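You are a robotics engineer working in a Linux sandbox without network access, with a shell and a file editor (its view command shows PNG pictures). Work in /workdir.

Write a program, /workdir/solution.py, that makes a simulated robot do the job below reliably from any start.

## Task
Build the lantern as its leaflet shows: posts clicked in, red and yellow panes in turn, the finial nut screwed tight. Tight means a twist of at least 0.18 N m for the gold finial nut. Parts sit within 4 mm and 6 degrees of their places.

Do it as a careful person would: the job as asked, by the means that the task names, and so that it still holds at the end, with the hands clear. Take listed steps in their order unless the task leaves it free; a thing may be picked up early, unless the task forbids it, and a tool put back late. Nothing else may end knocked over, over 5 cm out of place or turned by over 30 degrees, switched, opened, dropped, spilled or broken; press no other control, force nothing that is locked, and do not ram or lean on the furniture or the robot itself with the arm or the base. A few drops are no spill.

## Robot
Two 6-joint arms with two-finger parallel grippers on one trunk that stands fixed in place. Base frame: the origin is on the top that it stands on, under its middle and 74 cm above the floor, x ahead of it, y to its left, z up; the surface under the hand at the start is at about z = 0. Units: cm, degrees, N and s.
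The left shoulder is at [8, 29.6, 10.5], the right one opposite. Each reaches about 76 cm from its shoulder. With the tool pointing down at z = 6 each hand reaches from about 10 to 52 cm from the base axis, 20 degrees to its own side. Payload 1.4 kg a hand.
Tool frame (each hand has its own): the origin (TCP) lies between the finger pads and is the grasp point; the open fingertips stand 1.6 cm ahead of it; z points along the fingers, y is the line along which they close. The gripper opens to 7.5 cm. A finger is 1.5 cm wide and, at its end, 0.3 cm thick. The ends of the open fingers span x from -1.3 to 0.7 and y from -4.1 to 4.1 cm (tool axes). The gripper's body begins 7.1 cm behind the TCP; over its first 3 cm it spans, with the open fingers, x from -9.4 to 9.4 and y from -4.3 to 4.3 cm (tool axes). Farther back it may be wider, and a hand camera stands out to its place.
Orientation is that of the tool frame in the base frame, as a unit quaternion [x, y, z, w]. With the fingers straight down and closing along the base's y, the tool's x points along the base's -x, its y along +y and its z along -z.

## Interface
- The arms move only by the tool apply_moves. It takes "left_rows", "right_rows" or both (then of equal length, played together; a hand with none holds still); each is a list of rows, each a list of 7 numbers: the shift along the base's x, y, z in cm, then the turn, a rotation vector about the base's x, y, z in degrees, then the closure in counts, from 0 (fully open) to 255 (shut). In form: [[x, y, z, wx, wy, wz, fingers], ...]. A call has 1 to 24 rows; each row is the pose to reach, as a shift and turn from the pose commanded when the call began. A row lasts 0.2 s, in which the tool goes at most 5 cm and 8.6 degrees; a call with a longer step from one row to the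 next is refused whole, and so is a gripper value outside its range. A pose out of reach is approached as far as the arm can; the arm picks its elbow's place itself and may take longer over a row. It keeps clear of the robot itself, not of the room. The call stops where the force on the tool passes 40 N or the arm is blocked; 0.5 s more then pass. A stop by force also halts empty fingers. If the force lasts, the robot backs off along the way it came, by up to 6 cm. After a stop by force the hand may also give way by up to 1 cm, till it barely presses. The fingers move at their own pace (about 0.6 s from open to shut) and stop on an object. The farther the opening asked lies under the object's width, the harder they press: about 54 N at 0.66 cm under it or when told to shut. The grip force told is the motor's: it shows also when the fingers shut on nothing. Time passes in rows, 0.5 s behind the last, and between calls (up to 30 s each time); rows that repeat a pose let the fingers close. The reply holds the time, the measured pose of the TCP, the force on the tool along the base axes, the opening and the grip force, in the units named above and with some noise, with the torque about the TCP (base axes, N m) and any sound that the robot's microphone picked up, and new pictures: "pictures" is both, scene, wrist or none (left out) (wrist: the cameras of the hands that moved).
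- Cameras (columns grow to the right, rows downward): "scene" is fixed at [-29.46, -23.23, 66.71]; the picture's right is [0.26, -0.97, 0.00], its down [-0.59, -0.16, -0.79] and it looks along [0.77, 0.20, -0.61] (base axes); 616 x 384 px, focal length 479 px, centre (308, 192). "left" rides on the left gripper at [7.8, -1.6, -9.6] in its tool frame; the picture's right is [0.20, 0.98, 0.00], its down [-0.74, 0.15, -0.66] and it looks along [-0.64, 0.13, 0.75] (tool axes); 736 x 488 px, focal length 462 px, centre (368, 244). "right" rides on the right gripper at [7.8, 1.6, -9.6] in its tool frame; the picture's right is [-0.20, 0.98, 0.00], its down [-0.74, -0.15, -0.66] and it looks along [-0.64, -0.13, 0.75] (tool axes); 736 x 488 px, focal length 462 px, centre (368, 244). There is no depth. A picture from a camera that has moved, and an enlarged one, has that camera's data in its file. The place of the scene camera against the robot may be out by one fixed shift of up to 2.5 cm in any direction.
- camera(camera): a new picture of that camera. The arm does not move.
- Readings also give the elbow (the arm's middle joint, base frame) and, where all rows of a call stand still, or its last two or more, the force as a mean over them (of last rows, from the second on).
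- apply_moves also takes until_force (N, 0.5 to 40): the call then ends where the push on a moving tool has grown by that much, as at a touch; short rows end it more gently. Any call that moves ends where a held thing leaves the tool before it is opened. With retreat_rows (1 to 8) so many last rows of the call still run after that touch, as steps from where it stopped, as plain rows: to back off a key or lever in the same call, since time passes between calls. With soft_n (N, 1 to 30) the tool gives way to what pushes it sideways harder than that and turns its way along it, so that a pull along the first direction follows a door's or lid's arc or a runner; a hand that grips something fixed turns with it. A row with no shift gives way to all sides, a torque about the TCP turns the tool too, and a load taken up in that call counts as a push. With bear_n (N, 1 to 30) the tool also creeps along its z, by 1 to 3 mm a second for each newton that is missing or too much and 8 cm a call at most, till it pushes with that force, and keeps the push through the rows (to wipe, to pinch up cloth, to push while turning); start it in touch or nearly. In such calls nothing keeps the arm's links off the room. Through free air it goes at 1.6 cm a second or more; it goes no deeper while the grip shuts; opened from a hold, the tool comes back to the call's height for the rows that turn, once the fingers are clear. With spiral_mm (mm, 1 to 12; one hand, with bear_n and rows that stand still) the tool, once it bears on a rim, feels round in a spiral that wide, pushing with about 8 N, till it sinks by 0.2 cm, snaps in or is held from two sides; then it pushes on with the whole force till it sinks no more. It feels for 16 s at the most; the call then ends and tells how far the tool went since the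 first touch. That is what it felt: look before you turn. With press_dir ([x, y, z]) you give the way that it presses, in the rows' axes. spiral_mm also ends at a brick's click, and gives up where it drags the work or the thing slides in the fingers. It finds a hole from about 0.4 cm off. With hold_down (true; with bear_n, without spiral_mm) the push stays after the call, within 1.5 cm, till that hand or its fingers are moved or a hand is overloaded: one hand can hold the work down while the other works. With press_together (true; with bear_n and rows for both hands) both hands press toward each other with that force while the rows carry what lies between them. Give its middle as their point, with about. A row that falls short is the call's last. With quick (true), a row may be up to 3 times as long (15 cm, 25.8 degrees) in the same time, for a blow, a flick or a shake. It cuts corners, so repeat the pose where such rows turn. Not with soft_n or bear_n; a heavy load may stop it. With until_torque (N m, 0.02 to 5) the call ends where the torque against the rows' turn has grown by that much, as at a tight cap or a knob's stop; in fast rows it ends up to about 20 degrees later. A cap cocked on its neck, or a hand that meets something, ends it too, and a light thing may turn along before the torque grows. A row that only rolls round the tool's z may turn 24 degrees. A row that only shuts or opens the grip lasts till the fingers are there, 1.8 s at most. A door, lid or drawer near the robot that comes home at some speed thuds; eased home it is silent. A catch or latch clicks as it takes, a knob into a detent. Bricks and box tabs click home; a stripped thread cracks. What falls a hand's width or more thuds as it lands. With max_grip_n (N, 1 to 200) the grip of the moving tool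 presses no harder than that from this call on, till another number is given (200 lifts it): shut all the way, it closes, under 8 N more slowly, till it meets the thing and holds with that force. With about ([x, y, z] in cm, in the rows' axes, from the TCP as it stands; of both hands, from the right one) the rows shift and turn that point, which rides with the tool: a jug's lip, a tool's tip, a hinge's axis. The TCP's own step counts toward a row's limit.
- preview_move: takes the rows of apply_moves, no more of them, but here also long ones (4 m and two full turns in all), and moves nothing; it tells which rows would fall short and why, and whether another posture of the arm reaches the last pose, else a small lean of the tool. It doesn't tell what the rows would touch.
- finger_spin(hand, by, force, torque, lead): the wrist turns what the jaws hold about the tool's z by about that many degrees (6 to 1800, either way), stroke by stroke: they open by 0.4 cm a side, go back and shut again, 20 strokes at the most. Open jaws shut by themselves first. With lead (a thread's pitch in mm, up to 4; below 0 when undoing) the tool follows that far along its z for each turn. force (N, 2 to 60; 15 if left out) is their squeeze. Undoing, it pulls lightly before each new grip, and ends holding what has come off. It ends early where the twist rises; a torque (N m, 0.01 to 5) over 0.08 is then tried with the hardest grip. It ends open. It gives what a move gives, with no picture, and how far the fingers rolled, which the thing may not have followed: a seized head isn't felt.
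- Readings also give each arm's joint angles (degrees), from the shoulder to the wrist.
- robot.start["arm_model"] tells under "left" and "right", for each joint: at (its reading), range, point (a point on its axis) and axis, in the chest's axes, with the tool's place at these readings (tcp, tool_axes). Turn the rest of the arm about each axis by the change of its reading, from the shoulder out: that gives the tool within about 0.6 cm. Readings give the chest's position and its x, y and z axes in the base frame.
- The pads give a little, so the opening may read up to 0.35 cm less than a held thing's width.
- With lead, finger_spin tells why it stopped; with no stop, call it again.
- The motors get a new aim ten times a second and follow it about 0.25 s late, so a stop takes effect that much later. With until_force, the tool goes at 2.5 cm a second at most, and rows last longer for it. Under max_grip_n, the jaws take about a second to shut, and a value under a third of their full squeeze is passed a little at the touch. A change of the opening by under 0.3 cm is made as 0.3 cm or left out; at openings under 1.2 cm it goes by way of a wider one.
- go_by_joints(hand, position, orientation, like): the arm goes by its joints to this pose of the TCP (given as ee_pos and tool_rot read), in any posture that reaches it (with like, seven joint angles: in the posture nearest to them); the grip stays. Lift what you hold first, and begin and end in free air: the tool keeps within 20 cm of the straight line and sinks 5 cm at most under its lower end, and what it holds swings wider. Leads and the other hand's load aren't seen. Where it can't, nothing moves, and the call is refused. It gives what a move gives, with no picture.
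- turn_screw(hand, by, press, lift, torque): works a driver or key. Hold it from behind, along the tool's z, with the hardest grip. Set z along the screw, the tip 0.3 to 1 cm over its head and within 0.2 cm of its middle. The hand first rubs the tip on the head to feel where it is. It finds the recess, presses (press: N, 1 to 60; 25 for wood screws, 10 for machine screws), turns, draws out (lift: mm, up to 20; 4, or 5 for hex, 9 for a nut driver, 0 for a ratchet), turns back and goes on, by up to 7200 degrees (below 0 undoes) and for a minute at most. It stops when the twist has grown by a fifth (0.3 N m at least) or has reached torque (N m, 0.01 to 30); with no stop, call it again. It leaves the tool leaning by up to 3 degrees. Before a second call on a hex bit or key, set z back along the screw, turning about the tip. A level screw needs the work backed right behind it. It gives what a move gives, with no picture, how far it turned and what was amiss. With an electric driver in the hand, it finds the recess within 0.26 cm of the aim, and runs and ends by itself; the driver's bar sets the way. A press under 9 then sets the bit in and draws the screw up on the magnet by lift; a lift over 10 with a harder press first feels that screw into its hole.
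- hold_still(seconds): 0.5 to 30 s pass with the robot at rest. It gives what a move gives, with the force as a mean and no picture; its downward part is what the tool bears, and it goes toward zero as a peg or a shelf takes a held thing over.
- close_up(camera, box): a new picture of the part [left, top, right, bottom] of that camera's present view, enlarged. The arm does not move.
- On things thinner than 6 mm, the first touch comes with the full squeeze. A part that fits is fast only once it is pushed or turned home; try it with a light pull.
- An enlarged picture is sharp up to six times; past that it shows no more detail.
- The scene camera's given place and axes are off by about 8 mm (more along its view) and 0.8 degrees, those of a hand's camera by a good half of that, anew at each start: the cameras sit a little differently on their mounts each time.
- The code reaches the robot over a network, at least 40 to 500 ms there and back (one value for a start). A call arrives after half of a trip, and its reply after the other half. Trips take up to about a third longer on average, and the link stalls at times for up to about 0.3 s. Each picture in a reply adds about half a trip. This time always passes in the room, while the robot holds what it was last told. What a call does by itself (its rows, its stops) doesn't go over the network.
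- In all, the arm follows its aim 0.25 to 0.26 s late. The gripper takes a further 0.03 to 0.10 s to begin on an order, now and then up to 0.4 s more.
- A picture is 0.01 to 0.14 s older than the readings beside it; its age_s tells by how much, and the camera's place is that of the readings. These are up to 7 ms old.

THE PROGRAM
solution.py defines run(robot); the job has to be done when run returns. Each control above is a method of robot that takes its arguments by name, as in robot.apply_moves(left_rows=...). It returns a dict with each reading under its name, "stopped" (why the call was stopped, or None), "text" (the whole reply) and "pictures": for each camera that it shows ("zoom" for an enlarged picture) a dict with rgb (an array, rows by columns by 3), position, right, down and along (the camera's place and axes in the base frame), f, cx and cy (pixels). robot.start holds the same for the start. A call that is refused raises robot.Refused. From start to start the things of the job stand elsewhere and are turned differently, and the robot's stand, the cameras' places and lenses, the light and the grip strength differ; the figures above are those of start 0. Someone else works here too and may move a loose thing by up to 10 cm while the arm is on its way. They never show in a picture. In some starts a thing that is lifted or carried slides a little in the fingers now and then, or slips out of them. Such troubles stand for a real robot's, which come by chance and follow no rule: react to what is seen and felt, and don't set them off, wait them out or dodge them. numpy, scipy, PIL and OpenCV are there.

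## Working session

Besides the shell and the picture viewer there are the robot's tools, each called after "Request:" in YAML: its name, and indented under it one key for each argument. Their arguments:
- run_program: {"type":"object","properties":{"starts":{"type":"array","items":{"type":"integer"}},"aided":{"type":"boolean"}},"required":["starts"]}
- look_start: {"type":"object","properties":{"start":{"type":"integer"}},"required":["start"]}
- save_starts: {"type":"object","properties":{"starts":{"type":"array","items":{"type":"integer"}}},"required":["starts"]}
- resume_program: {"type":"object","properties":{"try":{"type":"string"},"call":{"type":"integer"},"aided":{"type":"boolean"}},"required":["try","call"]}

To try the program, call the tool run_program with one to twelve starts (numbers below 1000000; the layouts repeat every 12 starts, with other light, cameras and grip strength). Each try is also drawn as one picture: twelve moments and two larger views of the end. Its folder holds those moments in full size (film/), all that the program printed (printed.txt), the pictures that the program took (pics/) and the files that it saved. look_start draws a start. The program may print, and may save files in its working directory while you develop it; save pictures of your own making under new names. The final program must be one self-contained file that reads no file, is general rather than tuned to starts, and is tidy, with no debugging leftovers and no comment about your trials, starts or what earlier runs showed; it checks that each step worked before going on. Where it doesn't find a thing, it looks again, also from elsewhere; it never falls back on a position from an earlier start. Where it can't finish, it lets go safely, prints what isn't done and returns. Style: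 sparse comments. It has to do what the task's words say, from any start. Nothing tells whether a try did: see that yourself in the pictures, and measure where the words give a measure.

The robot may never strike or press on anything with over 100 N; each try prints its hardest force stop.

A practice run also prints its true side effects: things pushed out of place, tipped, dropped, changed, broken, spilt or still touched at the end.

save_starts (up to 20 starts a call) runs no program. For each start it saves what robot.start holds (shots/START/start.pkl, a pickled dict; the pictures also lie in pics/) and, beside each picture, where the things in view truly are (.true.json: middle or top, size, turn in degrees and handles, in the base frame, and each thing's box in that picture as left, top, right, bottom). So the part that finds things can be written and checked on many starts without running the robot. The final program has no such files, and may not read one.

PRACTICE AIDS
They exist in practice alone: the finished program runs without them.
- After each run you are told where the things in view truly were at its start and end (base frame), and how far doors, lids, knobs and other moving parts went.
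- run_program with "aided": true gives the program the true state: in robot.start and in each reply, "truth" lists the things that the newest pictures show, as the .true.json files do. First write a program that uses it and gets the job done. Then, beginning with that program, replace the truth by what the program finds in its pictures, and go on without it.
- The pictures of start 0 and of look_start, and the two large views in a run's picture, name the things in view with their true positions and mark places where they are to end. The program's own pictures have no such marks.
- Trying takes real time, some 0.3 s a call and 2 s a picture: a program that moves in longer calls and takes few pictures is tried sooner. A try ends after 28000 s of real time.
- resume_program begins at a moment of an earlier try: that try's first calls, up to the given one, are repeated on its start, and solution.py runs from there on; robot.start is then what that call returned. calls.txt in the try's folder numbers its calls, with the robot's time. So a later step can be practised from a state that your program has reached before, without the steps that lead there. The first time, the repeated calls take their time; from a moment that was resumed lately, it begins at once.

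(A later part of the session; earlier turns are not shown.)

```bash
cd /workdir; cat src/e_plan.py src/f_survey.py
```

```text
# ------------------------------------------------------ grasps and regrasps

class Hold:
    """One way to grip a part. Pinches: height on the part, offset across it, depth along the fingers, merit."""

    def __init__(self, pinches, width, opening, grip, leans=(-65, 65), headings=(0,), liked=10, final=True, rolls=(0,)):
        self.width, self.opening, self.grip, self.final = width, opening, grip, final
        found = [(pose((x, 0, z), pointing(a, lean)) @ pose((0, 0, -depth), rz(roll)), merit - abs(lean - liked) / 15 - abs(roll) / 5)
                 for z, x, depth, merit in pinches for lean in range(leans[0], leans[1] + 1, 5) for a in headings for roll in rolls]
        self.poses, self.merit = (np.array(column) for column in zip(*found))
        self.height = pinches[0][0]


PANE_HOLDS = [Hold([(8.1, x, 0.4, -abs(x) / 2) for x in (-1.2, -0.6, 0, 0.6, 1.2)], 0.39, 2.4, 40),
              Hold([(7.9, 0, 0.3, 0)], 5.06, 6.8, 12, headings=(90,), final=False)]
HOLDS = {"post": [Hold([(7.9, 0, 0.1, 0)], 1.35, 3.4, 200)], "red": PANE_HOLDS, "yellow": PANE_HOLDS,
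         "ring": [Hold([(3.2, 0, 0.7, 0), (3.7, 0, 0.9, -1)], 4, 6.4, 20)],
         "roof": [Hold([(3.3, 0, 0.9, 0)], 3.7, 6, 200, headings=(0, 15, 30, 45))],
         "nut": [Hold([(0.9, 0, 1.2, 0), (1.1, 0, 1.1, -0.5)], 2.7, 4.6, 200, (10, 35), liked=20),
                 Hold([(0.9, 0, 1.2, 5)], 2.8, 5.2, 30, (-140, 140), final=False, liked=0, rolls=(-16, 0, 16))]}
TURNS = {"post": 36, "red": 2, "yellow": 2, "ring": 36, "roof": 6, "nut": 36}
Plan = namedtuple("Plan", "score arm hold pick place seat")


def alike(kind):
    """The turns about a part's axis that change nothing."""
    return pose(R=rz(np.arange(TURNS[kind]) * 360 / TURNS[kind]))


def backed(T, cm):
    return T @ pose((0, 0, -cm))


class Seat:
    """A place for a part, on a holder or on the table.

    way: shifts from there on the way in. mouth: how much higher the part rests if it misses.
    poses: the part's allowed poses in the seat's frame. settled: the pose that it takes once let go.
    """

    def __init__(self, kind, holder, T, way, mouth=0, poses=None, settled=None):
        self.kind, self.holder, self.node = kind, holder, Node(None, T, holder)
        self.way, self.mouth, self.settled = np.array(way, float), mouth, settled
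        self.part, self.loose = None, False
        self.poses = alike(kind) if poses is None else poses

    def shifts(self):
        return self.way @ self.holder.world()[:3, :3].T if self.holder else self.way


def lantern_seats(base):
    """The places of the parts, in the order of the leaflet."""
    seats = [Seat("ring", base, pose((0, 0, DECK)), [(0, 0, 13.5), (0, 0, 12.2)], ROD_TOP - DECK)]
    seats += [Seat("post", base, pose(R=rz(a)) @ pose((CIRCLE, 0, 1.4)), [(0, 0, 3.2), (0, 0, 1.6)], 1.2)
              for a in range(0, 360, 60)]
    for kind, first in (("red", 30), ("yellow", 90)):
        seats += [Seat(kind, base, pose(R=rz(a)) @ pose((APOTHEM, 0, 1.1), rz(90)),
                       [rz(a) @ (2.6, 0, 2.5), (0, 0, 2.3), (0, 0, 1.9)], 1.5) for a in range(first, 360, 120)]
    return seats + [Seat("roof", base, pose((0, 0, ROOF_SEAT)), [(0, 0, 6.2), (0, 0, 4.6)], 3.65),
                    Seat("nut", base, pose((0, 0, ROD_TOP - 0.3)), [(0, 0, 2.2), (0, 0, 0.9)], 0.3)]


def rack_seats(rack):
    if rack.kind == "post rack":
        return [Seat("post", rack, pose((x, y, 0.8)), [(0, 0, 3.2), (0, 0, 1.6)], 1.2) for x in (-3.5, 3.5) for y in (-7, 0, 7)]
    return [Seat("red", rack, pose((x, y, 0.5)), [(0, 0, 3.5), (0, 0, 1.9)], 1.5) for x in (-4.3, 4.3) for y in (-7.5, 0, 7.5)]


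class Planner:
    """Chooses arm and grasp, and where no single grasp will do, a place to set the part down in between."""

    def __init__(self, room, part):
        self.room, self.part = room, part

    def ease(self, arm, hold, T, shifts):
        """For tool poses T that hold the part, how easy it is to come, hold and leave; -inf where it can't."""
        stages = [(T, hold.opening, 0), (backed(T, 2.5), hold.opening, 0.3), (backed(T, 5), hold.opening, 0.5)]
        stages += [(shifted(T, d), hold.width, 0) for d in shifts]
        solved = [arm.solve(S) for S, _, _ in stages]
        room = np.min([r for _, r in solved], 0)
        ok = np.nonzero((room > 3) & (np.abs(solved[0][0][..., 4]) < 1.25) & (T[..., 2, 2] < -0.2))
        gap = np.full(len(ok[0]), 1.2)
        for k, ((q, _), (_, width, more)) in enumerate(zip(solved, stages)):
            live = gap > 0.05
            if live.any():
                gap[live] = np.minimum(gap[live], arm.clearance(q[ok][live], width, False, [self.part], k != 2) - more)
        score = np.full(room.shape, -np.inf)
        score[ok] = np.where(gap > 0.05, 3 * gap + np.minimum(room[ok], 12) / 4 - np.abs(solved[0][0][ok][:, 4]), -np.inf)
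        return score

    def options(self, poses, shifts=((0, 0, 1.5), (0, 0, 3)), among=None, final=False):
        """For each arm and hold: the ease of each grasp with the part in the best of these poses, and the tool's pose."""
        found = {}
        for arm in self.room.arms:
            other = self.room.other(arm)
            here = other.q
            other.put(other.solve(other.parking())[0])
            for hold in HOLDS[self.part.kind]:
                T = poses[None] @ hold.poses[:, None]
                score = np.full(T.shape[:2], -np.inf)
                wanted = np.isfinite(among[arm, hold][0]) if among else np.ones(len(T), bool)
                if wanted.any() and (hold.final or not final):
                    score[wanted] = self.ease(arm, hold, T[wanted], shifts)
                found[arm, hold] = score.max(1), T[np.arange(len(T)), score.argmax(1)]
            other.put(here)
        return found

    def as_held(self, arm, hold, seat):
        """The best way into a seat with the grasp that the hand has now."""
        T = seat.node.world() @ seat.poses @ inv(self.part.T)
        score = self.ease(arm, hold, T, seat.shifts())
        return Plan(score.max(), arm, hold, None, T[score.argmax()], seat)

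    def link(self, picks, places, seat):
        plans = []
        for (arm, hold), (a, pick) in picks.items():
            b, place = places[arm, hold]
            k = np.argmax(hold.merit + a + b)
            plans.append(Plan(hold.merit[k] + a[k] + b[k], arm, hold, pick[k], place[k], seat))
        return max(plans, key=lambda plan: plan.score)

    def into(self, seat, picks=None, final=False):
        return self.options(seat.node.world() @ seat.poses, seat.shifts(), picks, final)

    def out_of(self, T):
        return self.options(T @ alike(self.part.kind))

    def in_place(self, seat):
        """The best grasp of the part as it sits in its seat."""
        picks = self.options(self.part.world() @ alike(self.part.kind), [(0, 0, 1)], final=True)
        return self.link(picks, picks, seat)

    def direct(self, seat):
        self.picks = self.out_of(self.part.world())
        return self.link(self.picks, self.into(seat, self.picks, True), seat)

    def detour(self, seat, spares):
        """The first move of the best chain of two or three."""
        end, stops = self.into(seat, final=True), []
        for spare in spares:
            leave = self.out_of(spare.node.world() @ (spare.poses[0] if spare.settled is None else spare.settled))
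            stops.append((self.link(self.picks, self.into(spare, self.picks), spare), leave, self.link(leave, end, seat).score))
        chains = [(min(first.score, last) + first.score / 9, first) for first, _, last in stops]
        if max((score for score, _ in chains), default=-np.inf) < 2:
            for second, _, last in stops:
                if np.isfinite(last):
                    come = self.into(second.seat)
                    chains += [(min(first.score, self.link(leave, come, None).score, last) + first.score / 9 - 2, first)
                               for first, leave, _ in stops]
        score, first = max(chains, key=lambda chain: chain[0], default=(-np.inf, None))
        return first and first._replace(score=score)

    def free_spots(self, n):
        """Places on the table with room round them, within easy reach."""
        room = self.room
        P = np.stack(np.meshgrid(np.arange(12, 54, 2.), np.arange(-36, 37, 2.), [0.5]), -1).reshape(-1, 3)
        gap = np.min([gap_to(t, P) - 2 * (extent([t])[:, 2].max() > 5) for t in room.things + room.fixed if t is not self.part], 0)
        gap = np.minimum(gap, -(P[:, :2] @ room.low_fence[:, :2].T + room.low_fence[:, 2]).max(1) - 2)
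        reach = np.min([np.abs(norm(P[:, :2] - arm.root[:2], axis=1) - 31) for arm in room.arms], 0)
        score, spots = np.where(gap > 3, np.minimum(gap, 12) - np.maximum(reach - 7, 0) / 2, -np.inf), []
        while len(spots) < n and np.isfinite(score.max()):
            spots.append(P[np.argmax(score)] * (1, 1, 0))
            score[norm(P - spots[-1], axis=1) < 7] = -np.inf
        return spots

    def table_seats(self, many):
        kind, seats, way = self.part.kind, [], [(0, 0, 3), (0, 0, 1)]
        for spot in self.free_spots(12 if many else 4):
            if kind != "nut":
                seats.append(Seat(kind, None, pose(spot), way))
                continue
            tipped = np.array([pose((0, 0, 1.37 * abs(np.sin(rad(t)))), rz(a) @ ry(t)) for t in (-26, 26) for a in range(0, 360, 15)])
            seats.append(Seat(kind, None, pose(spot), way, poses=tipped, settled=np.eye(4)))
            arm = min(self.room.arms, key=lambda arm: norm(spot - arm.root))
            seats += [Seat(kind, None, pose(spot, rz(heading(arm.root - spot) + a)), way, poses=LYING_NUT @ pose(R=rz([0, 180])))
                      for a in (range(0, 360, 40) if many else (0, 70, -70))]
        return seats


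WORKTOP = np.array([p for p in spots(np.arange(2, 64, 4), np.arange(-46, 27, 4), 2) if p[0] > 16 or abs(p[1]) < 20])


class Survey:
    """Finds the things on the table with the hands' cameras, from high above them."""

    def __init__(self, room):
        self.room, self.shots, self.absent, self.calibrated = room, [], [], False

    def lookouts(self, arm):
        """Poses and postures with the hand clear above everything."""
        q = rad(arm.random.uniform((-100, -45, 55, 45, -50, -110), (100, 30, 140, 83, 50, 110), (14000, 6)))
        T = arm.true(q)[0]
        q = q[(T[:, 2, 3] > 16.5) & (T[:, 2, 3] < 32) & (T[:, 2, 2] < -0.6) & (T[:, 0, 3] > 0)]
        q = q[(arm.lowest(q) > 15.5) & (arm.clearance(q) > 1.6)]
        return arm.true(q)[0], q

    def shoot(self, arm, T, score):
        arm.travel_to_one(T[np.argsort(-score)])
        self.shots.append(Shot(arm.robot.camera(camera=arm.name)["pictures"][arm.name], arm))
        return self.shots[-1]

    def sweep(self):
        """New shots that cover the whole worktop, each time from other places."""
        self.shots, need = [], np.ones(len(WORKTOP))
        for arm in self.room.arms:
            def covered(T):
                sight = (T @ arm.camera.T)[..., None, :3, 3] - WORKTOP
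                return arm.sees(T, WORKTOP) * ramp(norm(sight, axis=-1), 75, 35) * ramp(unit(sight)[..., 2], 0.25, 0.7)

            T, _ = self.lookouts(arm)
            side = ramp((WORKTOP[:, 1] + 8) * np.sign(arm.root[1]), -30, 5) + 0.2
            for _ in range(4 if len(T) else 0):
                self.shoot(arm, T, covered(T) @ (need * side))
                need *= 1 - 0.8 * covered(arm.hand.T)
            arm.park()
        print("  sweep", len(T), np.percentile(need, (50, 80, 95)).round(2))  #D

    def stock(self, rack):
        """The parts that stand in a rack."""
        parts = []
        for seat in rack_seats(rack):
            face = apply(seat.node.world(), spots(np.linspace(-2, 2, 5), [0], (6, 7, 8, 8.7)))
            red, gold = (sum(shot.colours(name, face)[0].sum() for shot in self.shots) for name in ("red", "gold"))
            parts.append(Node("yellow" if seat.kind == "red" and gold > red else seat.kind, seat.node.T, rack))
        return parts

    def match(self, thing, parts):
        """Fits a thing and the parts on it to the nearest shots; tells how well these show it, from 0 to 1."""
        middle, slack = apply(thing.T, [(0, 0, 1.5)]), 1 if self.calibrated else 7
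        shots = [s for s in self.shots if s.shows(*s.project(middle))[0]]
        shots = sorted(shots, key=lambda s: norm(s.camera.place - middle))[:5]
        self.absent = []
        if not shots:
            return np.nan
        targets = [thing, *parts]
        free = {s.camera: (s.camera.T.copy(), spread(0.15 * slack, 0.35 * slack)) for s in shots}
        free[thing] = resting(thing, 1.5, 15)
        fit = Fit([(s, targets) for s in shots], free, targets + [t for t in self.room.things if t not in targets])
        if not self.calibrated or BULK[thing.kind][0][0] > 5:
            fit.rough(2 if self.calibrated else 4)
        share, length = fit.refine((1.2, 0.8, 0.5, 0.25)).support()
        for shot in shots:
            shot.camera.T = free[shot.camera][0]
        self.absent = [part for part in parts if fit.support([part])[0] < 0.3 and fit.support([part])[1] > 25]
        return share * length / (length + 8)

    def search(self, thing):
        """Looks for a lost thing in the present shots."""
        room, old = self.room, thing.T
        parts = [t for t in room.lost if t.parent is thing]
        fresh = "rack" in thing.kind and not any(seat.holder is thing for seat in room.seats)
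        allowed = np.min([norm(GROUND[..., :2] - arm.root[:2], axis=2) for arm in room.arms], 0) < 62
        for other in room.things + room.fixed:
            if other.parent is None:
                allowed &= gap_to(other, GROUND + (0, 0, 0.5)) > 0
        pattern = PATTERNS["roofed" if any(t.kind == "roof" for t in parts) else thing.kind]
        best = (0.55, None, None)
        for score, T in scan(self.shots, pattern, allowed):
            tried = []  #D
            for P in pattern.poses if parts or len(pattern.poses) > 6 else pattern.poses[:1]:
                thing.T = T @ P
                load = self.stock(thing) if fresh else parts
                support = self.match(thing, load) - (apart(thing.T, old)[1] / 6000 if parts else 0)
                tried.append(support)  #D
                if support > best[0]:
                    best = (support, thing.T, load)
            print("  scan", thing.kind, round(score, 2), T[:2, 3], np.sort(tried)[::-1][:3].round(2))  #D
            if best[0] > 0.75:
                break
        _, T, load = best
        thing.T = old if T is None else T
        if T is None:
            return False
        room.lost = [t for t in room.lost if t is not thing and t not in load]
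        room.things += [thing, *load]
        if fresh:
            for seat, part in zip(rack_seats(thing), load):
                seat.part, part.rest = part, part.T.copy()
                room.seats.append(seat)
        if self.calibrated:
            room.widen([thing])
        return True

    def find(self):
        """Searches for all that is lost, and looks again from elsewhere while something still is."""
        room = self.room
        for again in range(4):
            if again and room.lost:
                self.sweep()
            for thing in sorted((t for t in room.lost if t.parent is None), key=lambda t: -BULK[t.kind][0][1]):
                self.search(thing)
        if any(t.kind == "base" for t in room.lost):
            raise Trouble("the base is nowhere to be seen")

    def review(self):
        """Checks that everything is where it was, and finds what is not."""
        room = self.room
        self.sweep()
        for thing in [t for t in room.things if t.parent is None]:
            family, old = room.family(thing), thing.T
            support = self.match(thing, [t for t in family if t is not thing])
            print("  review", thing.kind, round(support, 2), np.round(apart(old, thing.T), 1), [p.kind for p in self.absent])  #D
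            if support < 0.65:
                thing.T = old
                room.things = [t for t in room.things if t not in family]
                room.lost += family
            else:
                for part in self.absent:
                    room.lose(part)
        self.find()

    def fit_mounts(self):
        """Finds how each camera sits on its hand, from the outline of the open fingers."""
        for arm in self.room.arms:
            view = View(arm.robot.start["pictures"][arm.name], arm.camera)
            fit = Fit([(view, arm.fingers)], {arm.camera: (arm.mount, spread(0.45, 0.45))}, [arm.hand, *arm.fingers])
            fit.rough(1.4).refine((0.6, 0.4, 0.2, 0.1))
            print("mount", arm.name, np.round(fit.support(), 2))  #D

    def sightings(self, arm, base):
        """Postures of the arm, each with the hand's pose against the base as its camera saw it."""
        been, seen = [arm.q], []
        T, q = arm.viewpoints(base.place + (0, 0, 3), (22, 36), n=6000)
        T, q = (x[arm.lowest(q) > 15.5] for x in (T, q))
        while len(seen) < 4 and len(been) - len(seen) < 3:
            shot = self.shoot(arm, T, norm(q[:, None] - np.array(been), axis=2).min(1))
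            been.append(arm.q)
            fit = Fit([(shot, [base])], {shot.camera: (shot.camera.T.copy(), spread(1, 3))}, [base])
            share, length = fit.rough(4).refine((1.2, 0.8, 0.5, 0.25, 0.15)).support()
            print("  sighting", arm.name, round(share, 2), round(length))  #D
            if share > 0.7 and length > 150:
                seen.append((arm, arm.q, inv(base.T) @ shot.camera.T @ inv(arm.camera.T)))
        arm.park()
        return seen

    def calibrate(self, base):
        """Finds the joints' zero errors from sightings of the base; tells whether these agreed."""
        arms = self.room.arms
        seen = [s for arm in arms for s in self.sightings(arm, base)]
        if len(seen) < 8:
            return False

        def misses(x):
            T, out = pose((x[0], x[1], 0), rz(x[2])), [x[3:] / np.tile(np.repeat([rad(1.5), 0.1, rad(0.4)], (6, 3, 3)), 2)]
            for arm, q, relative in seen:
                y = x[3:].reshape(2, 12)[arms.index(arm)]
                model = forward(arm.root, q + y[:6])[0] @ pose(y[6:9], expm(y[9:]))
                out.append(twist_of(inv(model) @ T @ relative) / np.repeat([0.1, rad(0.2)], 3))
            return np.concatenate(out)

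        found = least_squares(misses, np.r_[base.place[:2], heading(base.T[:3, 0]), np.zeros(24)], x_scale="jac")
        print("calib", np.round(np.sqrt(np.mean(found.fun[24:] ** 2)), 2), (found.x[:2] - base.place[:2]).round(2))  #D
        if np.sqrt(np.mean(found.fun[24:] ** 2)) > 2:
            return False
        base.T = pose((*found.x[:2], 0), rz(found.x[2]))
        for arm, y in zip(arms, found.x[3:].reshape(2, 12)):
            arm.zero, arm.tool = y[:6], pose(y[6:9], expm(y[9:]))
            arm.put(arm.q)
        for shot in self.shots:
            shot.camera.T = shot.arm.true(shot.q)[0] @ shot.arm.camera.T
        return True

    def begin(self):
        """Gets to know the arms and the kit, and gives the base."""
        room, base = self.room, Node("base", np.eye(4))
        self.fit_mounts()
        for arm in room.arms:
            arm.rise()
        for _ in range(4):
            room.things, room.lost = [], [base]
            self.sweep()
            self.find()
            if self.calibrate(base):
                break
        else:
            raise Trouble("the sightings of the base do not agree")
        self.calibrated = True
        room.lost = [Node(kind, np.eye(4)) for kind in ("pane rack", "post rack", "roof", "ring", "nut")]
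        keep_survey(self)  #D
        self.find()
        if room.lost:
            raise Trouble(f"the {room.lost[0].kind} is nowhere to be seen")
        room.widen([base])
        room.floor = 0
        return base
```

```bash
cd /workdir; cat src/g_job.py
```

```text
# ----------------------------------------------------------------- handling

# Points that the watching hand should see, from the mouth of each seat.
SIGHTS = {"post": [(0, 0, 0.2), (0, 0, 0.9), (0, 0, 2), (0, 0, 5)], "ring": [(0, 0, -6), (0, 0, -0.5), (0, 0, 0.5), (0, 0, 2)],
          "red": [(x, 0, z) for x in (-2.2, 2.2) for z in (0.3, 1, 4, 8)], "roof": [(0, 0, -11), (0, 0, -7), (0, 0, 3)],
          "nut": [(0, 0, -0.4), (0, 0, 0.5), (0, 0, 1.5), (0, 0, 3)]}
SIGHTS["yellow"] = SIGHTS["red"]
IN_GRIP_PUSH, THUMB_PUSH, TWIST, PITCH, FIRST_TURN = 26, 40, 0.3, 0.125, 60
ASIDE = [(0, 0), (0.18, 0), (-0.18, 0), (0, 0.15), (0, -0.15)]


def in_grip(part):
    """What is known of a part's pose in the fingers: it can slide and swing between them."""
    A = np.kron(np.eye(2), part.T[:3, :3])
    cov = np.linalg.inv(A.T @ spread([0.2, 0.04, 0.2], [0.7, 0.5, 0.7]) @ A)
    about, pinch = part.T[1, :3], inv(part.T)[:3, 3]
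    sway = rad(3) * np.r_[np.cross(pinch, about), about]
    cov[5, 5] += rad(4) ** 2 * (part.kind == "roof")
    return part.T.copy(), np.linalg.inv(cov + np.outer(sway, sway))


def trace_slide(fit, part):
    """Fits anew a part that has slid or swung far in the fingers."""
    start, tried = fit.free[part][0], []
    for T in (pose(R=ry(sway)) @ start @ pose((0, 0, slide)) for sway in (0, -9, 9, -18, 18) for slide in (0, -0.8, 0.8, 1.6)):
        part.T = T
        share, length = Fit([(view, [part]) for view, _ in fit.looks], {part: in_grip(part)}, fit.things).refine((0.5, 0.25)).support()
        tried.append((share * length / (length + 8), part.T))
    part.T = max(tried, key=lambda trial: trial[0])[1]
    fit.free[part] = in_grip(part)
    fit.refine((0.5, 0.25, 0.15))


class Job:
    def __init__(self, robot):
        self.robot, self.room = robot, Room(robot)
        self.survey, self.base, self.steps, self.plan = Survey(self.room), None, [], None

    def fix(self, arms, anchor, cm, loose=None, glance=False):
        """Looks with these hands and refines their poses, the anchor's and those of the parts on it or in a hand."""
        family = self.room.family(anchor)
        held = [arm.held for arm in arms if arm.held]
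        free = {arm.hand: (arm.hand.T.copy(), spread(0.4 * cm, 0.6 * cm)) for arm in arms}
        free.update({part: in_grip(part) for part in held})
        free.update({part: (part.rest, spread(0.3, 4) if part is loose else spread(0.1, 1)) for part in family if part.parent})
        free[anchor] = resting(anchor, 0.15, 8 if anchor.kind in ("nut", "post") else 0.6)
        around = np.concatenate([extent([t]) + d for t in family + held for d in (-1.5, 1.5)])
        fit = Fit([(arm.look(around), family + held) for arm in arms], free, self.room.in_sight())
        before = {node: node.T for node in free}
        keep(self, fit)  #D
        fit.refine([c for c in (1.8, 1.2, 0.8, 0.5) if c <= cm] + [0.25, 0.15])
        for part in held:
            if fit.support([part])[0] < 0.6 and not glance:
                report(self, fit, "before slid")  #D
                trace_slide(fit, part)
        report(self, fit, ("glance " if glance else "fix ") + anchor.kind)  #D
        share, length = fit.support(family)
        wrong = any(s < 0.45 and n > 25 for s, n in (fit.support(family, view) for view, _ in fit.looks))
        if glance or wrong or share < 0.55 or length < 15:
            for node, T in before.items():
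                node.T = T
            if wrong or not glance:
                raise Trouble(f"the {anchor.kind} is not seen where it was")
        for arm in arms:
            arm.trust()
        return fit

    def glance(self, arm, anchor):
        """A check on the way that the anchor is still there."""
        return lambda: arm.sees(arm.hand.T, extent([anchor])).any() and self.fix([arm], anchor, 1.2, glance=True)

    def watch(self, arm, anchor, points, poses):
        """Sets the other hand where its camera sees the points while this one works at the poses."""
        other, here = self.room.other(arm), arm.q
        T, q = other.viewpoints(points.mean(0), (20, 48), (368, 230), (280, 170), 16000)
        T, q = np.r_[other.hand.T[None], T[:1500]], np.r_[other.q[None], q[:1500]]
        gap = np.full(len(q), 9.)
        for posture in arm.solve(np.array(poses))[0]:
            arm.put(posture)
            gap = np.minimum(gap, other.clearance(q, 7.5))
            T, q, gap = (x[gap > min(1.5, gap.max() - 0.01)] for x in (T, q, gap))
        B, r = arm.balls(arm.q[None], cargo=False)
        across = arm.hand.T[:3, 1]
        arm.put(here)
        T, q, gap = T[:500], q[:500], gap[:500]
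        eye = (T @ other.camera.T)[:, :3, 3]
        shut, wide = other.sees(T, points), other.sees(T, points, True)
        shown = np.where((wide.sum(1) > shut.sum(1))[:, None], wide, shut)
        sight = points + unit(eye[:, None] - points)[:, None] * np.arange(1, 22, 0.4)[:, None, None]
        for k in range(len(q)):
            shown[k] &= (norm(sight[k, ::2, :, None] - B[0], axis=-1) > r + 0.2).all((0, 2))
        for thing in self.room.things:
            if arm.hand not in thing.chain():
                shown &= (gap_to(thing, sight) > 0.1).all(1) | (gap_to(thing, points) < 0)
        way = unit(points.mean(0) - eye)
        score = (8 * shown.mean(1) + 4 * np.abs(way @ across) - norm(points.mean(0) - eye, axis=1) / 20
                 - 2 * np.abs(way[:, 2] + 0.55) + np.minimum(gap, 4) / 2 + np.minimum(other.lowest(q), 16) / 5)
        order = np.argsort(-score)
        order = order[gap[order] > 1.5]
        print("  watch", len(order), [(shown[i].mean().round(2), gap[i].round(1), way[i].round(2), abs(way[i] @ across).round(2)) for i in order[:1]])  #D
        if other.travel_to_one(T[order], self.glance(other, anchor)):
            if other.sees(other.hand.T, points, True).sum() > other.sees(other.hand.T, points).sum():
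                other.jaws(7.5)

    def spares(self, planner, many=False):
        kind = planner.part.kind
        if kind in ("ring", "roof", "nut"):
            return planner.table_seats(many)
        return [s for s in self.room.seats if s.holder is not self.base and not s.part and (s.kind == "post") == (kind == "post")]

    def choose(self, seat):
        """The part to take for this seat, and the plan for its next move."""
        built = [s.part for s in self.steps]
        parts = [part for part in self.room.of(seat.kind) if part not in built]
        planners = [Planner(self.room, part) for part in [part for part in parts if part.parent is self.base] or parts]
        plans = [planner.direct(seat) for planner in planners]
        for many in (False, True):
            for k, planner in enumerate(planners if max((plan.score for plan in plans), default=0) < 2 else []):
                plan = planner.detour(seat, self.spares(planner, many))
                if plan and plan.score - 3 > plans[k].score:
                    plans[k] = plan._replace(score=plan.score - 3)
        if max((plan.score for plan in plans), default=-np.inf) == -np.inf:
            raise Trouble(f"no way to grasp the {seat.kind} and bring it in")
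        k = np.argmax([plan.score for plan in plans])
        return planners[k].part, plans[k]

    def onward(self, arm, seats):
        """A new plan for the part that is already in the hand: into one of these seats, or else a spare one."""
        planner = Planner(self.room, arm.held)
        for seats in (seats, self.spares(planner), self.spares(planner, True)):
            plans = [planner.as_held(arm, self.plan.hold, s) for s in seats if not s.part]
            if plans and max(plan.score for plan in plans) > -np.inf:
                return max(plans, key=lambda plan: plan.score)
        raise Trouble(f"no place to bring the {arm.held.kind} to")

    def approach(self, part, plan):
        """Brings the open hand before the part; gives the tool's pose for the grasp, in the part's frame."""
        arm, anchor, grasp = plan.arm, part.chain()[-1], inv(part.world()) @ plan.pick
        self.park(self.room.other(arm))
        arm.jaws(plan.hold.opening)
        arm.travel(backed(plan.pick, 5), self.glance(arm, anchor))
        self.fix([arm], anchor, 1.2)
        return grasp

    def grasp(self, part, plan):
        arm, hold, grasp = plan.arm, plan.hold, self.approach(part, plan)
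        try:
            if not arm.slide(backed(part.world() @ grasp, 1.5)):
                raise Trouble(f"the hand was stopped near the {part.kind}")
            arm.settle(backed(part.world() @ grasp, 1.5), 0.15, 1)
            seen = self.fix([arm], part.chain()[-1], 0.5).support([part])[0]
            arm.settle(part.world() @ grasp, 0.1, 3)
            arm.jaws(0, max_grip_n=hold.grip)
            show(arm, "closed")  #D
            if not max(hold.width - 0.5, 0.15) < arm.width < hold.width + 0.4:
                if seen < 0.4:
                    self.room.lose(part)
                raise Trouble(f"the fingers did not get the {part.kind}")
        except Trouble:
            self.withdraw(plan)
            raise

    def take(self, part, plan):
        arm = plan.arm
        self.grasp(part, plan)
        self.room.unseat(part)
        part.attach(arm.hand)
        part.T[1, 3] -= apply(part.T, (0, 0, plan.hold.height))[1]
        arm.held, arm.span = part, arm.width
        arm.nudge((0, 0, 3), 0.7)

    def withdraw(self, plan):
        plan.arm.jaws(plan.hold.opening)
        plan.arm.slide(backed(plan.arm.hand.T, 5))

    def aim(self, part, plan):
        """A function that gives the tool's pose with the part at a shift from its seat."""
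        seat = plan.seat
        now = inv(seat.node.world()) @ plan.place @ part.T
        wanted = min(seat.poses, key=lambda T: apart(T, now)[1])
        if seat.holder and TURNS[part.kind] > 6:
            wanted = wanted @ pose(R=rz(heading((inv(wanted) @ now)[:3, 0])))
        return lambda d=(0, 0, 0): shifted(seat.node.world() @ wanted @ inv(part.T), d)

    def sight(self, arm, holder, cm):
        """Both hands look at the held part and at where it is to go."""
        fit = self.fix([arm, self.room.other(arm)], holder, cm)
        if fit.support([arm.held])[0] < 0.4:
            raise Trouble(f"the {arm.held.kind} is not seen well in the fingers")

    def hover(self, plan, goal, aside=(0, 0)):
        """Brings the part just over the mouth of its seat, or a little aside of it; gives the goal so shifted."""
        arm, over = plan.arm, plan.seat.shifts()[-1]
        for _ in range(4):
            arm.settle(goal(over), 0.1, 2)
            before = arm.hand.place - goal(over)[:3, 3]
            self.sight(arm, plan.seat.holder, 0.5)
            print("  miss", np.round(apart(arm.hand.T, goal(over)), 2), true_of(self, arm.held), true_of(self, plan.seat.holder))  #D
            if norm(arm.hand.place - goal(over)[:3, 3] - before) < 0.25 and apart(arm.hand.T, goal(over))[1] < 2:
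                break
        aside = rz(heading(arm.hand.place - self.room.other(arm).camera.place))[:, :2] @ aside
        arm.settle(goal(over + aside), 0.06, 3)
        return lambda d=(0, 0, 0): goal(aside + d)

    def lower(self, arm, goal, z, step=0.4, **options):
        """Lowers the part to z over its seat; tells whether it followed."""
        lag, force = arm.lag(), arm.force[2]
        ran = arm.nudge(goal((0, 0, z))[:3, 3] - arm.hand.place, step, **options)
        show(arm, f"lower {z:.1f} at {(arm.hand.T - goal())[:3, 3].round(2)}")  #D
        return ran and (arm.lag() - lag < 0.3 or arm.force[2] - force < 4)

    def enter(self, plan, goal):
        """Lowers the part into its seat. After a miss it aims aside, first along the watching camera's sight."""
        arm, seat = plan.arm, plan.seat
        arm.clicked = False
        for aside in ASIDE:
            aimed = self.hover(plan, goal, aside)
            if self.lower(arm, aimed, max(seat.mouth - 0.8, 0), 0.3):
                self.lower(arm, aimed, -0.05, 0.5, until_force=18)
                if (arm.hand.T - goal())[2, 3] < 0.5:
                    return aimed()
            arm.slide(goal(seat.shifts()[-1]), 0.5)
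        raise Trouble(f"the {seat.kind} does not go in")

    def press(self, arm, T, most):
        """Presses straight down over the pose T till a click is heard, and eases off."""
        for _ in range(16):
            if arm.clicked or arm.force[2] > most or arm.hand.place[2] < T[2, 3] - 0.5:
                break
            arm.settle(pose((*T[:2, 3], arm.hand.place[2] - 0.3), T[:3, :3]), 0, 1)
            show(arm, f"press at {(arm.hand.T - T)[:3, 3].round(2)} {apart(arm.hand.T, T)[1]:.1f}")  #D
            if arm.reply["stopped"]:
                break
        arm.slide(arm.hand.T, 0.5)

    def thumb(self, arm, post):
        """Presses a post home with the shut fingertips."""
        back = arm.hand.T
        tip = apply(pose(R=back[:3, :3]), [(-0.4, 0, 1.4), (0.65, 0, 1.4)])
        goal = lambda z: pose(apply(post.world(), (0, 0, 9 + z)) - tip[np.argmin(tip[:, 2])], back[:3, :3])
        arm.jaws(0, max_grip_n=200)
        arm.slide(goal(1.2))
        arm.settle(goal(0.6), 0.08)
        arm.clicked = False
        self.press(arm, goal(0), THUMB_PUSH)
        arm.slide(goal(1.2), 0.5)
        arm.slide(back)

    def let_go(self, plan, T, loose=False):
        """Notes that the part is now in its seat, at T."""
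        part, plan.arm.held = plan.arm.held, None
        part.parent, part.T, plan.seat.part, plan.seat.loose = None, T, part, loose
        part.attach(plan.seat.holder)
        part.rest = part.T.copy()

    def confirm(self, plan):
        """Sees that the part sits in its seat."""
        seat, part = plan.seat, plan.seat.part
        fit = self.fix([plan.arm, self.room.other(plan.arm)], seat.holder, 0.8, loose=part)
        middle = (0, 0, BULK[part.kind][-1][3] / 2)
        cm, degrees = norm(apply(part.T, middle) - apply(part.rest, middle)), angle(part.axis, UP)
        if part.kind == "roof":
            degrees = 2 * apart(part.T, part.rest)[1]
        print("  confirm", part.kind, np.round(fit.support([part]), 2), round(cm, 2), round(degrees, 1), true_of(self, part))  #D
        if fit.support([part])[0] < 0.45 or cm > 0.6 or degrees > 8:
            if fit.support([part])[0] < 0.6:
                self.room.lose(part)
            seat.part, part.rest = None, part.T.copy()
            raise Trouble(f"the {part.kind} does not sit right")

    def put(self, part, plan):
        arm, seat, goal = plan.arm, plan.seat, self.aim(part, plan)
        self.park(self.room.other(arm))
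        arm.travel(goal(seat.shifts()[0]), seat.holder and self.glance(arm, seat.holder))
        if not seat.holder:
            arm.slide(goal(seat.shifts()[-1]))
            self.lower(arm, goal, -0.15, 0.3)
            self.let_go(plan, goal() @ part.T if seat.settled is None else seat.node.world() @ seat.settled)
            return self.withdraw(plan)
        points = apply(seat.node.world(), np.array(SIGHTS[part.kind]) + (0, 0, seat.mouth))
        turns = [orbit(goal(), seat.node.place, a) for a in (30, -30, -FIRST_TURN) if part.kind == "nut"]
        self.watch(arm, seat.holder, points, [backed(goal(), 5), *turns, goal(), *map(goal, seat.shifts())])
        self.sight(arm, seat.holder, 1.2)
        clicks = part.kind == "post" and seat.holder is self.base
        try:
            for d in seat.shifts()[:-1]:
                arm.settle(goal(d), 0.2, 2)
            if part.kind == "nut":
                return self.thread(plan, goal)
            home = self.enter(plan, goal)
            if clicks:
                self.press(arm, home, IN_GRIP_PUSH)
        except Trouble:
            if arm.held:
                for d in seat.shifts()[::-1]:
                    arm.slide(goal(d), 0.8)
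            raise
        self.let_go(plan, goal() @ part.T, clicks and not arm.clicked)
        self.withdraw(plan)
        self.confirm(plan)

    def touch(self, arm, goal):
        """Lowers the nut till it bears on the rod; gives the tool's pose there."""
        lag, height = arm.lag(), lambda: (arm.hand.T - goal())[2, 3]
        for _ in range(14):
            arm.settle(goal((0, 0, height() - 0.15)), 0, 1)
            show(arm, f"touch {(arm.hand.T - goal())[:3, 3].round(2)}")  #D
            if arm.lag() - lag > 0.3 or height() < -0.2:
                break
        return goal((0, 0, height()))

    def stroke_ends(self, arm, T, centre):
        """How far the hand can turn from the pose T about the rod, clockwise and back."""
        q, room = arm.solve(orbit(T, centre, np.arange(-130, 131, 5)))
        ok = (room > 5) & (np.abs(q[:, 4]) < 1.2) & (arm.clearance(q, 4.6, False, self.room.family(self.base)) > 0.5)
        on, back = (5 * np.argmin(np.r_[side, False]) for side in (ok[25::-1], ok[27:]))
        on = min(on, max(65, 130 - back))
        return -on, min(back, 130 - on)

    def thread(self, plan, goal):
        """Starts the nut on the rod, and tries with a light pull whether it has caught."""
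        arm, nut = plan.arm, plan.arm.held
        for aside in ASIDE:
            aimed = self.hover(plan, goal, aside)
            arm.nudge((0, 0, 0.4))
            free, T = arm.lag(), self.touch(arm, aimed)
            centre = (T @ nut.T)[:3, 3]
            end, start = self.stroke_ends(arm, T, centre)
            end = max(end, -FIRST_TURN)
            arm.swing(shifted(T, -0.2 * UP), centre, end, until_torque=TWIST)
            show(arm, f"first turn {end} {start} free {free:.2f}")  #D
            arm.slide(shifted(orbit(T, centre, end), 0.5 * UP))
            show(arm, "pull")  #D
            peek(self, "pulled")  #D
            caught = arm.lag() < free - 0.17
            arm.slide(orbit(T, centre, end))
            if caught:
                self.let_go(plan, orbit(T, centre, end) @ nut.T, True)
                return self.screw(plan, orbit(T, centre, end))
            arm.swing(T, centre, min(start, 30))
            arm.slide(shifted(arm.hand.T, 0.8 * UP))
            arm.swing(shifted(T, 0.8 * UP), centre, 0)
        raise Trouble("the nut does not catch on the thread")

    def screw(self, plan, T):
        """Screws the nut down in strokes from the tool pose T, till the twist has twice stopped the hand."""
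        arm, seat, nut = plan.arm, plan.seat, plan.seat.part
        centre, top, turned, stops = nut.place, nut.T[2, 3], 0, 0
        arm.jaws(plan.hold.opening)
        try:
            self.room.other(arm).park()
            end, start = self.stroke_ends(arm, T, centre)
            print("  strokes", end, start, centre)  #D
            while stops < 2:
                if turned > 10 * 360 or start - end < 40:
                    raise Trouble("the nut does not come tight")
                nut.T[2, 3] = nut.rest[2, 3] = max(top - turned / 360 * PITCH, NUT_SEAT)
                level = shifted(T, (max(nut.T[2, 3], min(top, NUT_SEAT + 0.35)) - top) * UP)
                arm.swing(level, centre, start)
                arm.settle(orbit(level, centre, start), 0.1, 1)
                arm.jaws(0, max_grip_n=plan.hold.grip)
                if not 2.1 < arm.width < 3.1:
                    raise Trouble("the nut is not between the fingers")
                arm.swing(shifted(level, -0.1 * UP), centre, end, until_torque=TWIST)
                stroke = max(start - arm.turned(T), 1)
                show(arm, f"turn {stroke:.0f} {turned:.0f}")  #D
                turned += stroke
                stops = stops + 1 if "torque grew" in arm.reply["text"] and (not stops or stroke < 30) else 0
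                nut_hook(self, stops, T, centre, turned)  #D
                arm.jaws(plan.hold.opening)
        finally:
            self.withdraw(plan)
        nut.T[2, 3] = nut.rest[2, 3] = NUT_SEAT
        seat.loose = False
        self.confirm(plan)

    def secure(self, seat):
        """Comes back to a post that has not clicked, or to a nut that is not tight."""
        part = seat.part
        self.plan = plan = Planner(self.room, part).in_place(seat)
        if plan.score == -np.inf:
            raise Trouble(f"no way to get at the {part.kind}")
        if part.kind == "nut":
            self.grasp(part, plan)
            return self.screw(plan, plan.arm.hand.T)
        self.approach(part, plan)
        for _ in range(2):
            self.thumb(plan.arm, part)
            seat.loose = not plan.arm.clicked
            self.confirm(plan)
            if not seat.loose:
                return
        print("A post was pressed hard, but no click was heard.")
        seat.loose = False

    def park(self, *arms):
        """Parks these arms; if one finds no way, the other arm makes room first."""
        for arm in arms:
            try:
                arm.park()
            except Trouble:
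                self.room.other(arm).park()
                arm.park()

    def open_seats(self):
        return [seat for seat in self.steps if not seat.part or seat.loose]

    def advance(self, seat):
        """One move toward filling this seat."""
        part = self.plan and self.plan.arm.held
        if part:
            self.plan = self.onward(self.plan.arm, [seat] if self.plan.hold.final and part.kind == seat.kind else [])
        elif seat.part:
            return self.secure(seat)
        else:
            part, self.plan = self.choose(seat)
            tell_plan(self, seat)  #D
            self.take(part, self.plan)
        self.put(part, self.plan)

    def build(self):
        """Goes through the leaflet. After a setback, and at the end, it looks everything over."""
        self.base = self.base or self.survey.begin()
        self.steps = self.steps or lantern_seats(self.base)
        self.room.seats += [s for s in self.steps if s not in self.room.seats]
        moves, unsure = Counter(), False
        while unsure or self.open_seats():
            seat = (self.open_seats() or self.steps)[0]
            moves[seat] += 1
            if moves[seat] > 12:
                raise Trouble(f"too many setbacks with the {seat.kind}")
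            try:
                if unsure:
                    self.park(*self.room.arms)
                    self.survey.review()
                    unsure = False
                else:
                    checkpoint(self)  #D
                    self.advance(seat)
                    unsure = not self.open_seats()
            except (Trouble, ValueError, self.robot.Refused) as trouble:
                traceback.print_exc() if not isinstance(trouble, Trouble) else 0  #D
                print("Setback:", trouble)
                unsure = True

    def leave(self):
        """Sets down what a hand still holds, and takes the hands clear."""
        for _ in range(3):
            try:
                if self.plan and self.plan.arm.held:
                    self.plan = self.onward(self.plan.arm, [])
                    self.put(self.plan.arm.held, self.plan)
                return self.park(*self.room.arms)
            except (Trouble, ValueError, self.robot.Refused) as trouble:
                print("Setback:", trouble)
```

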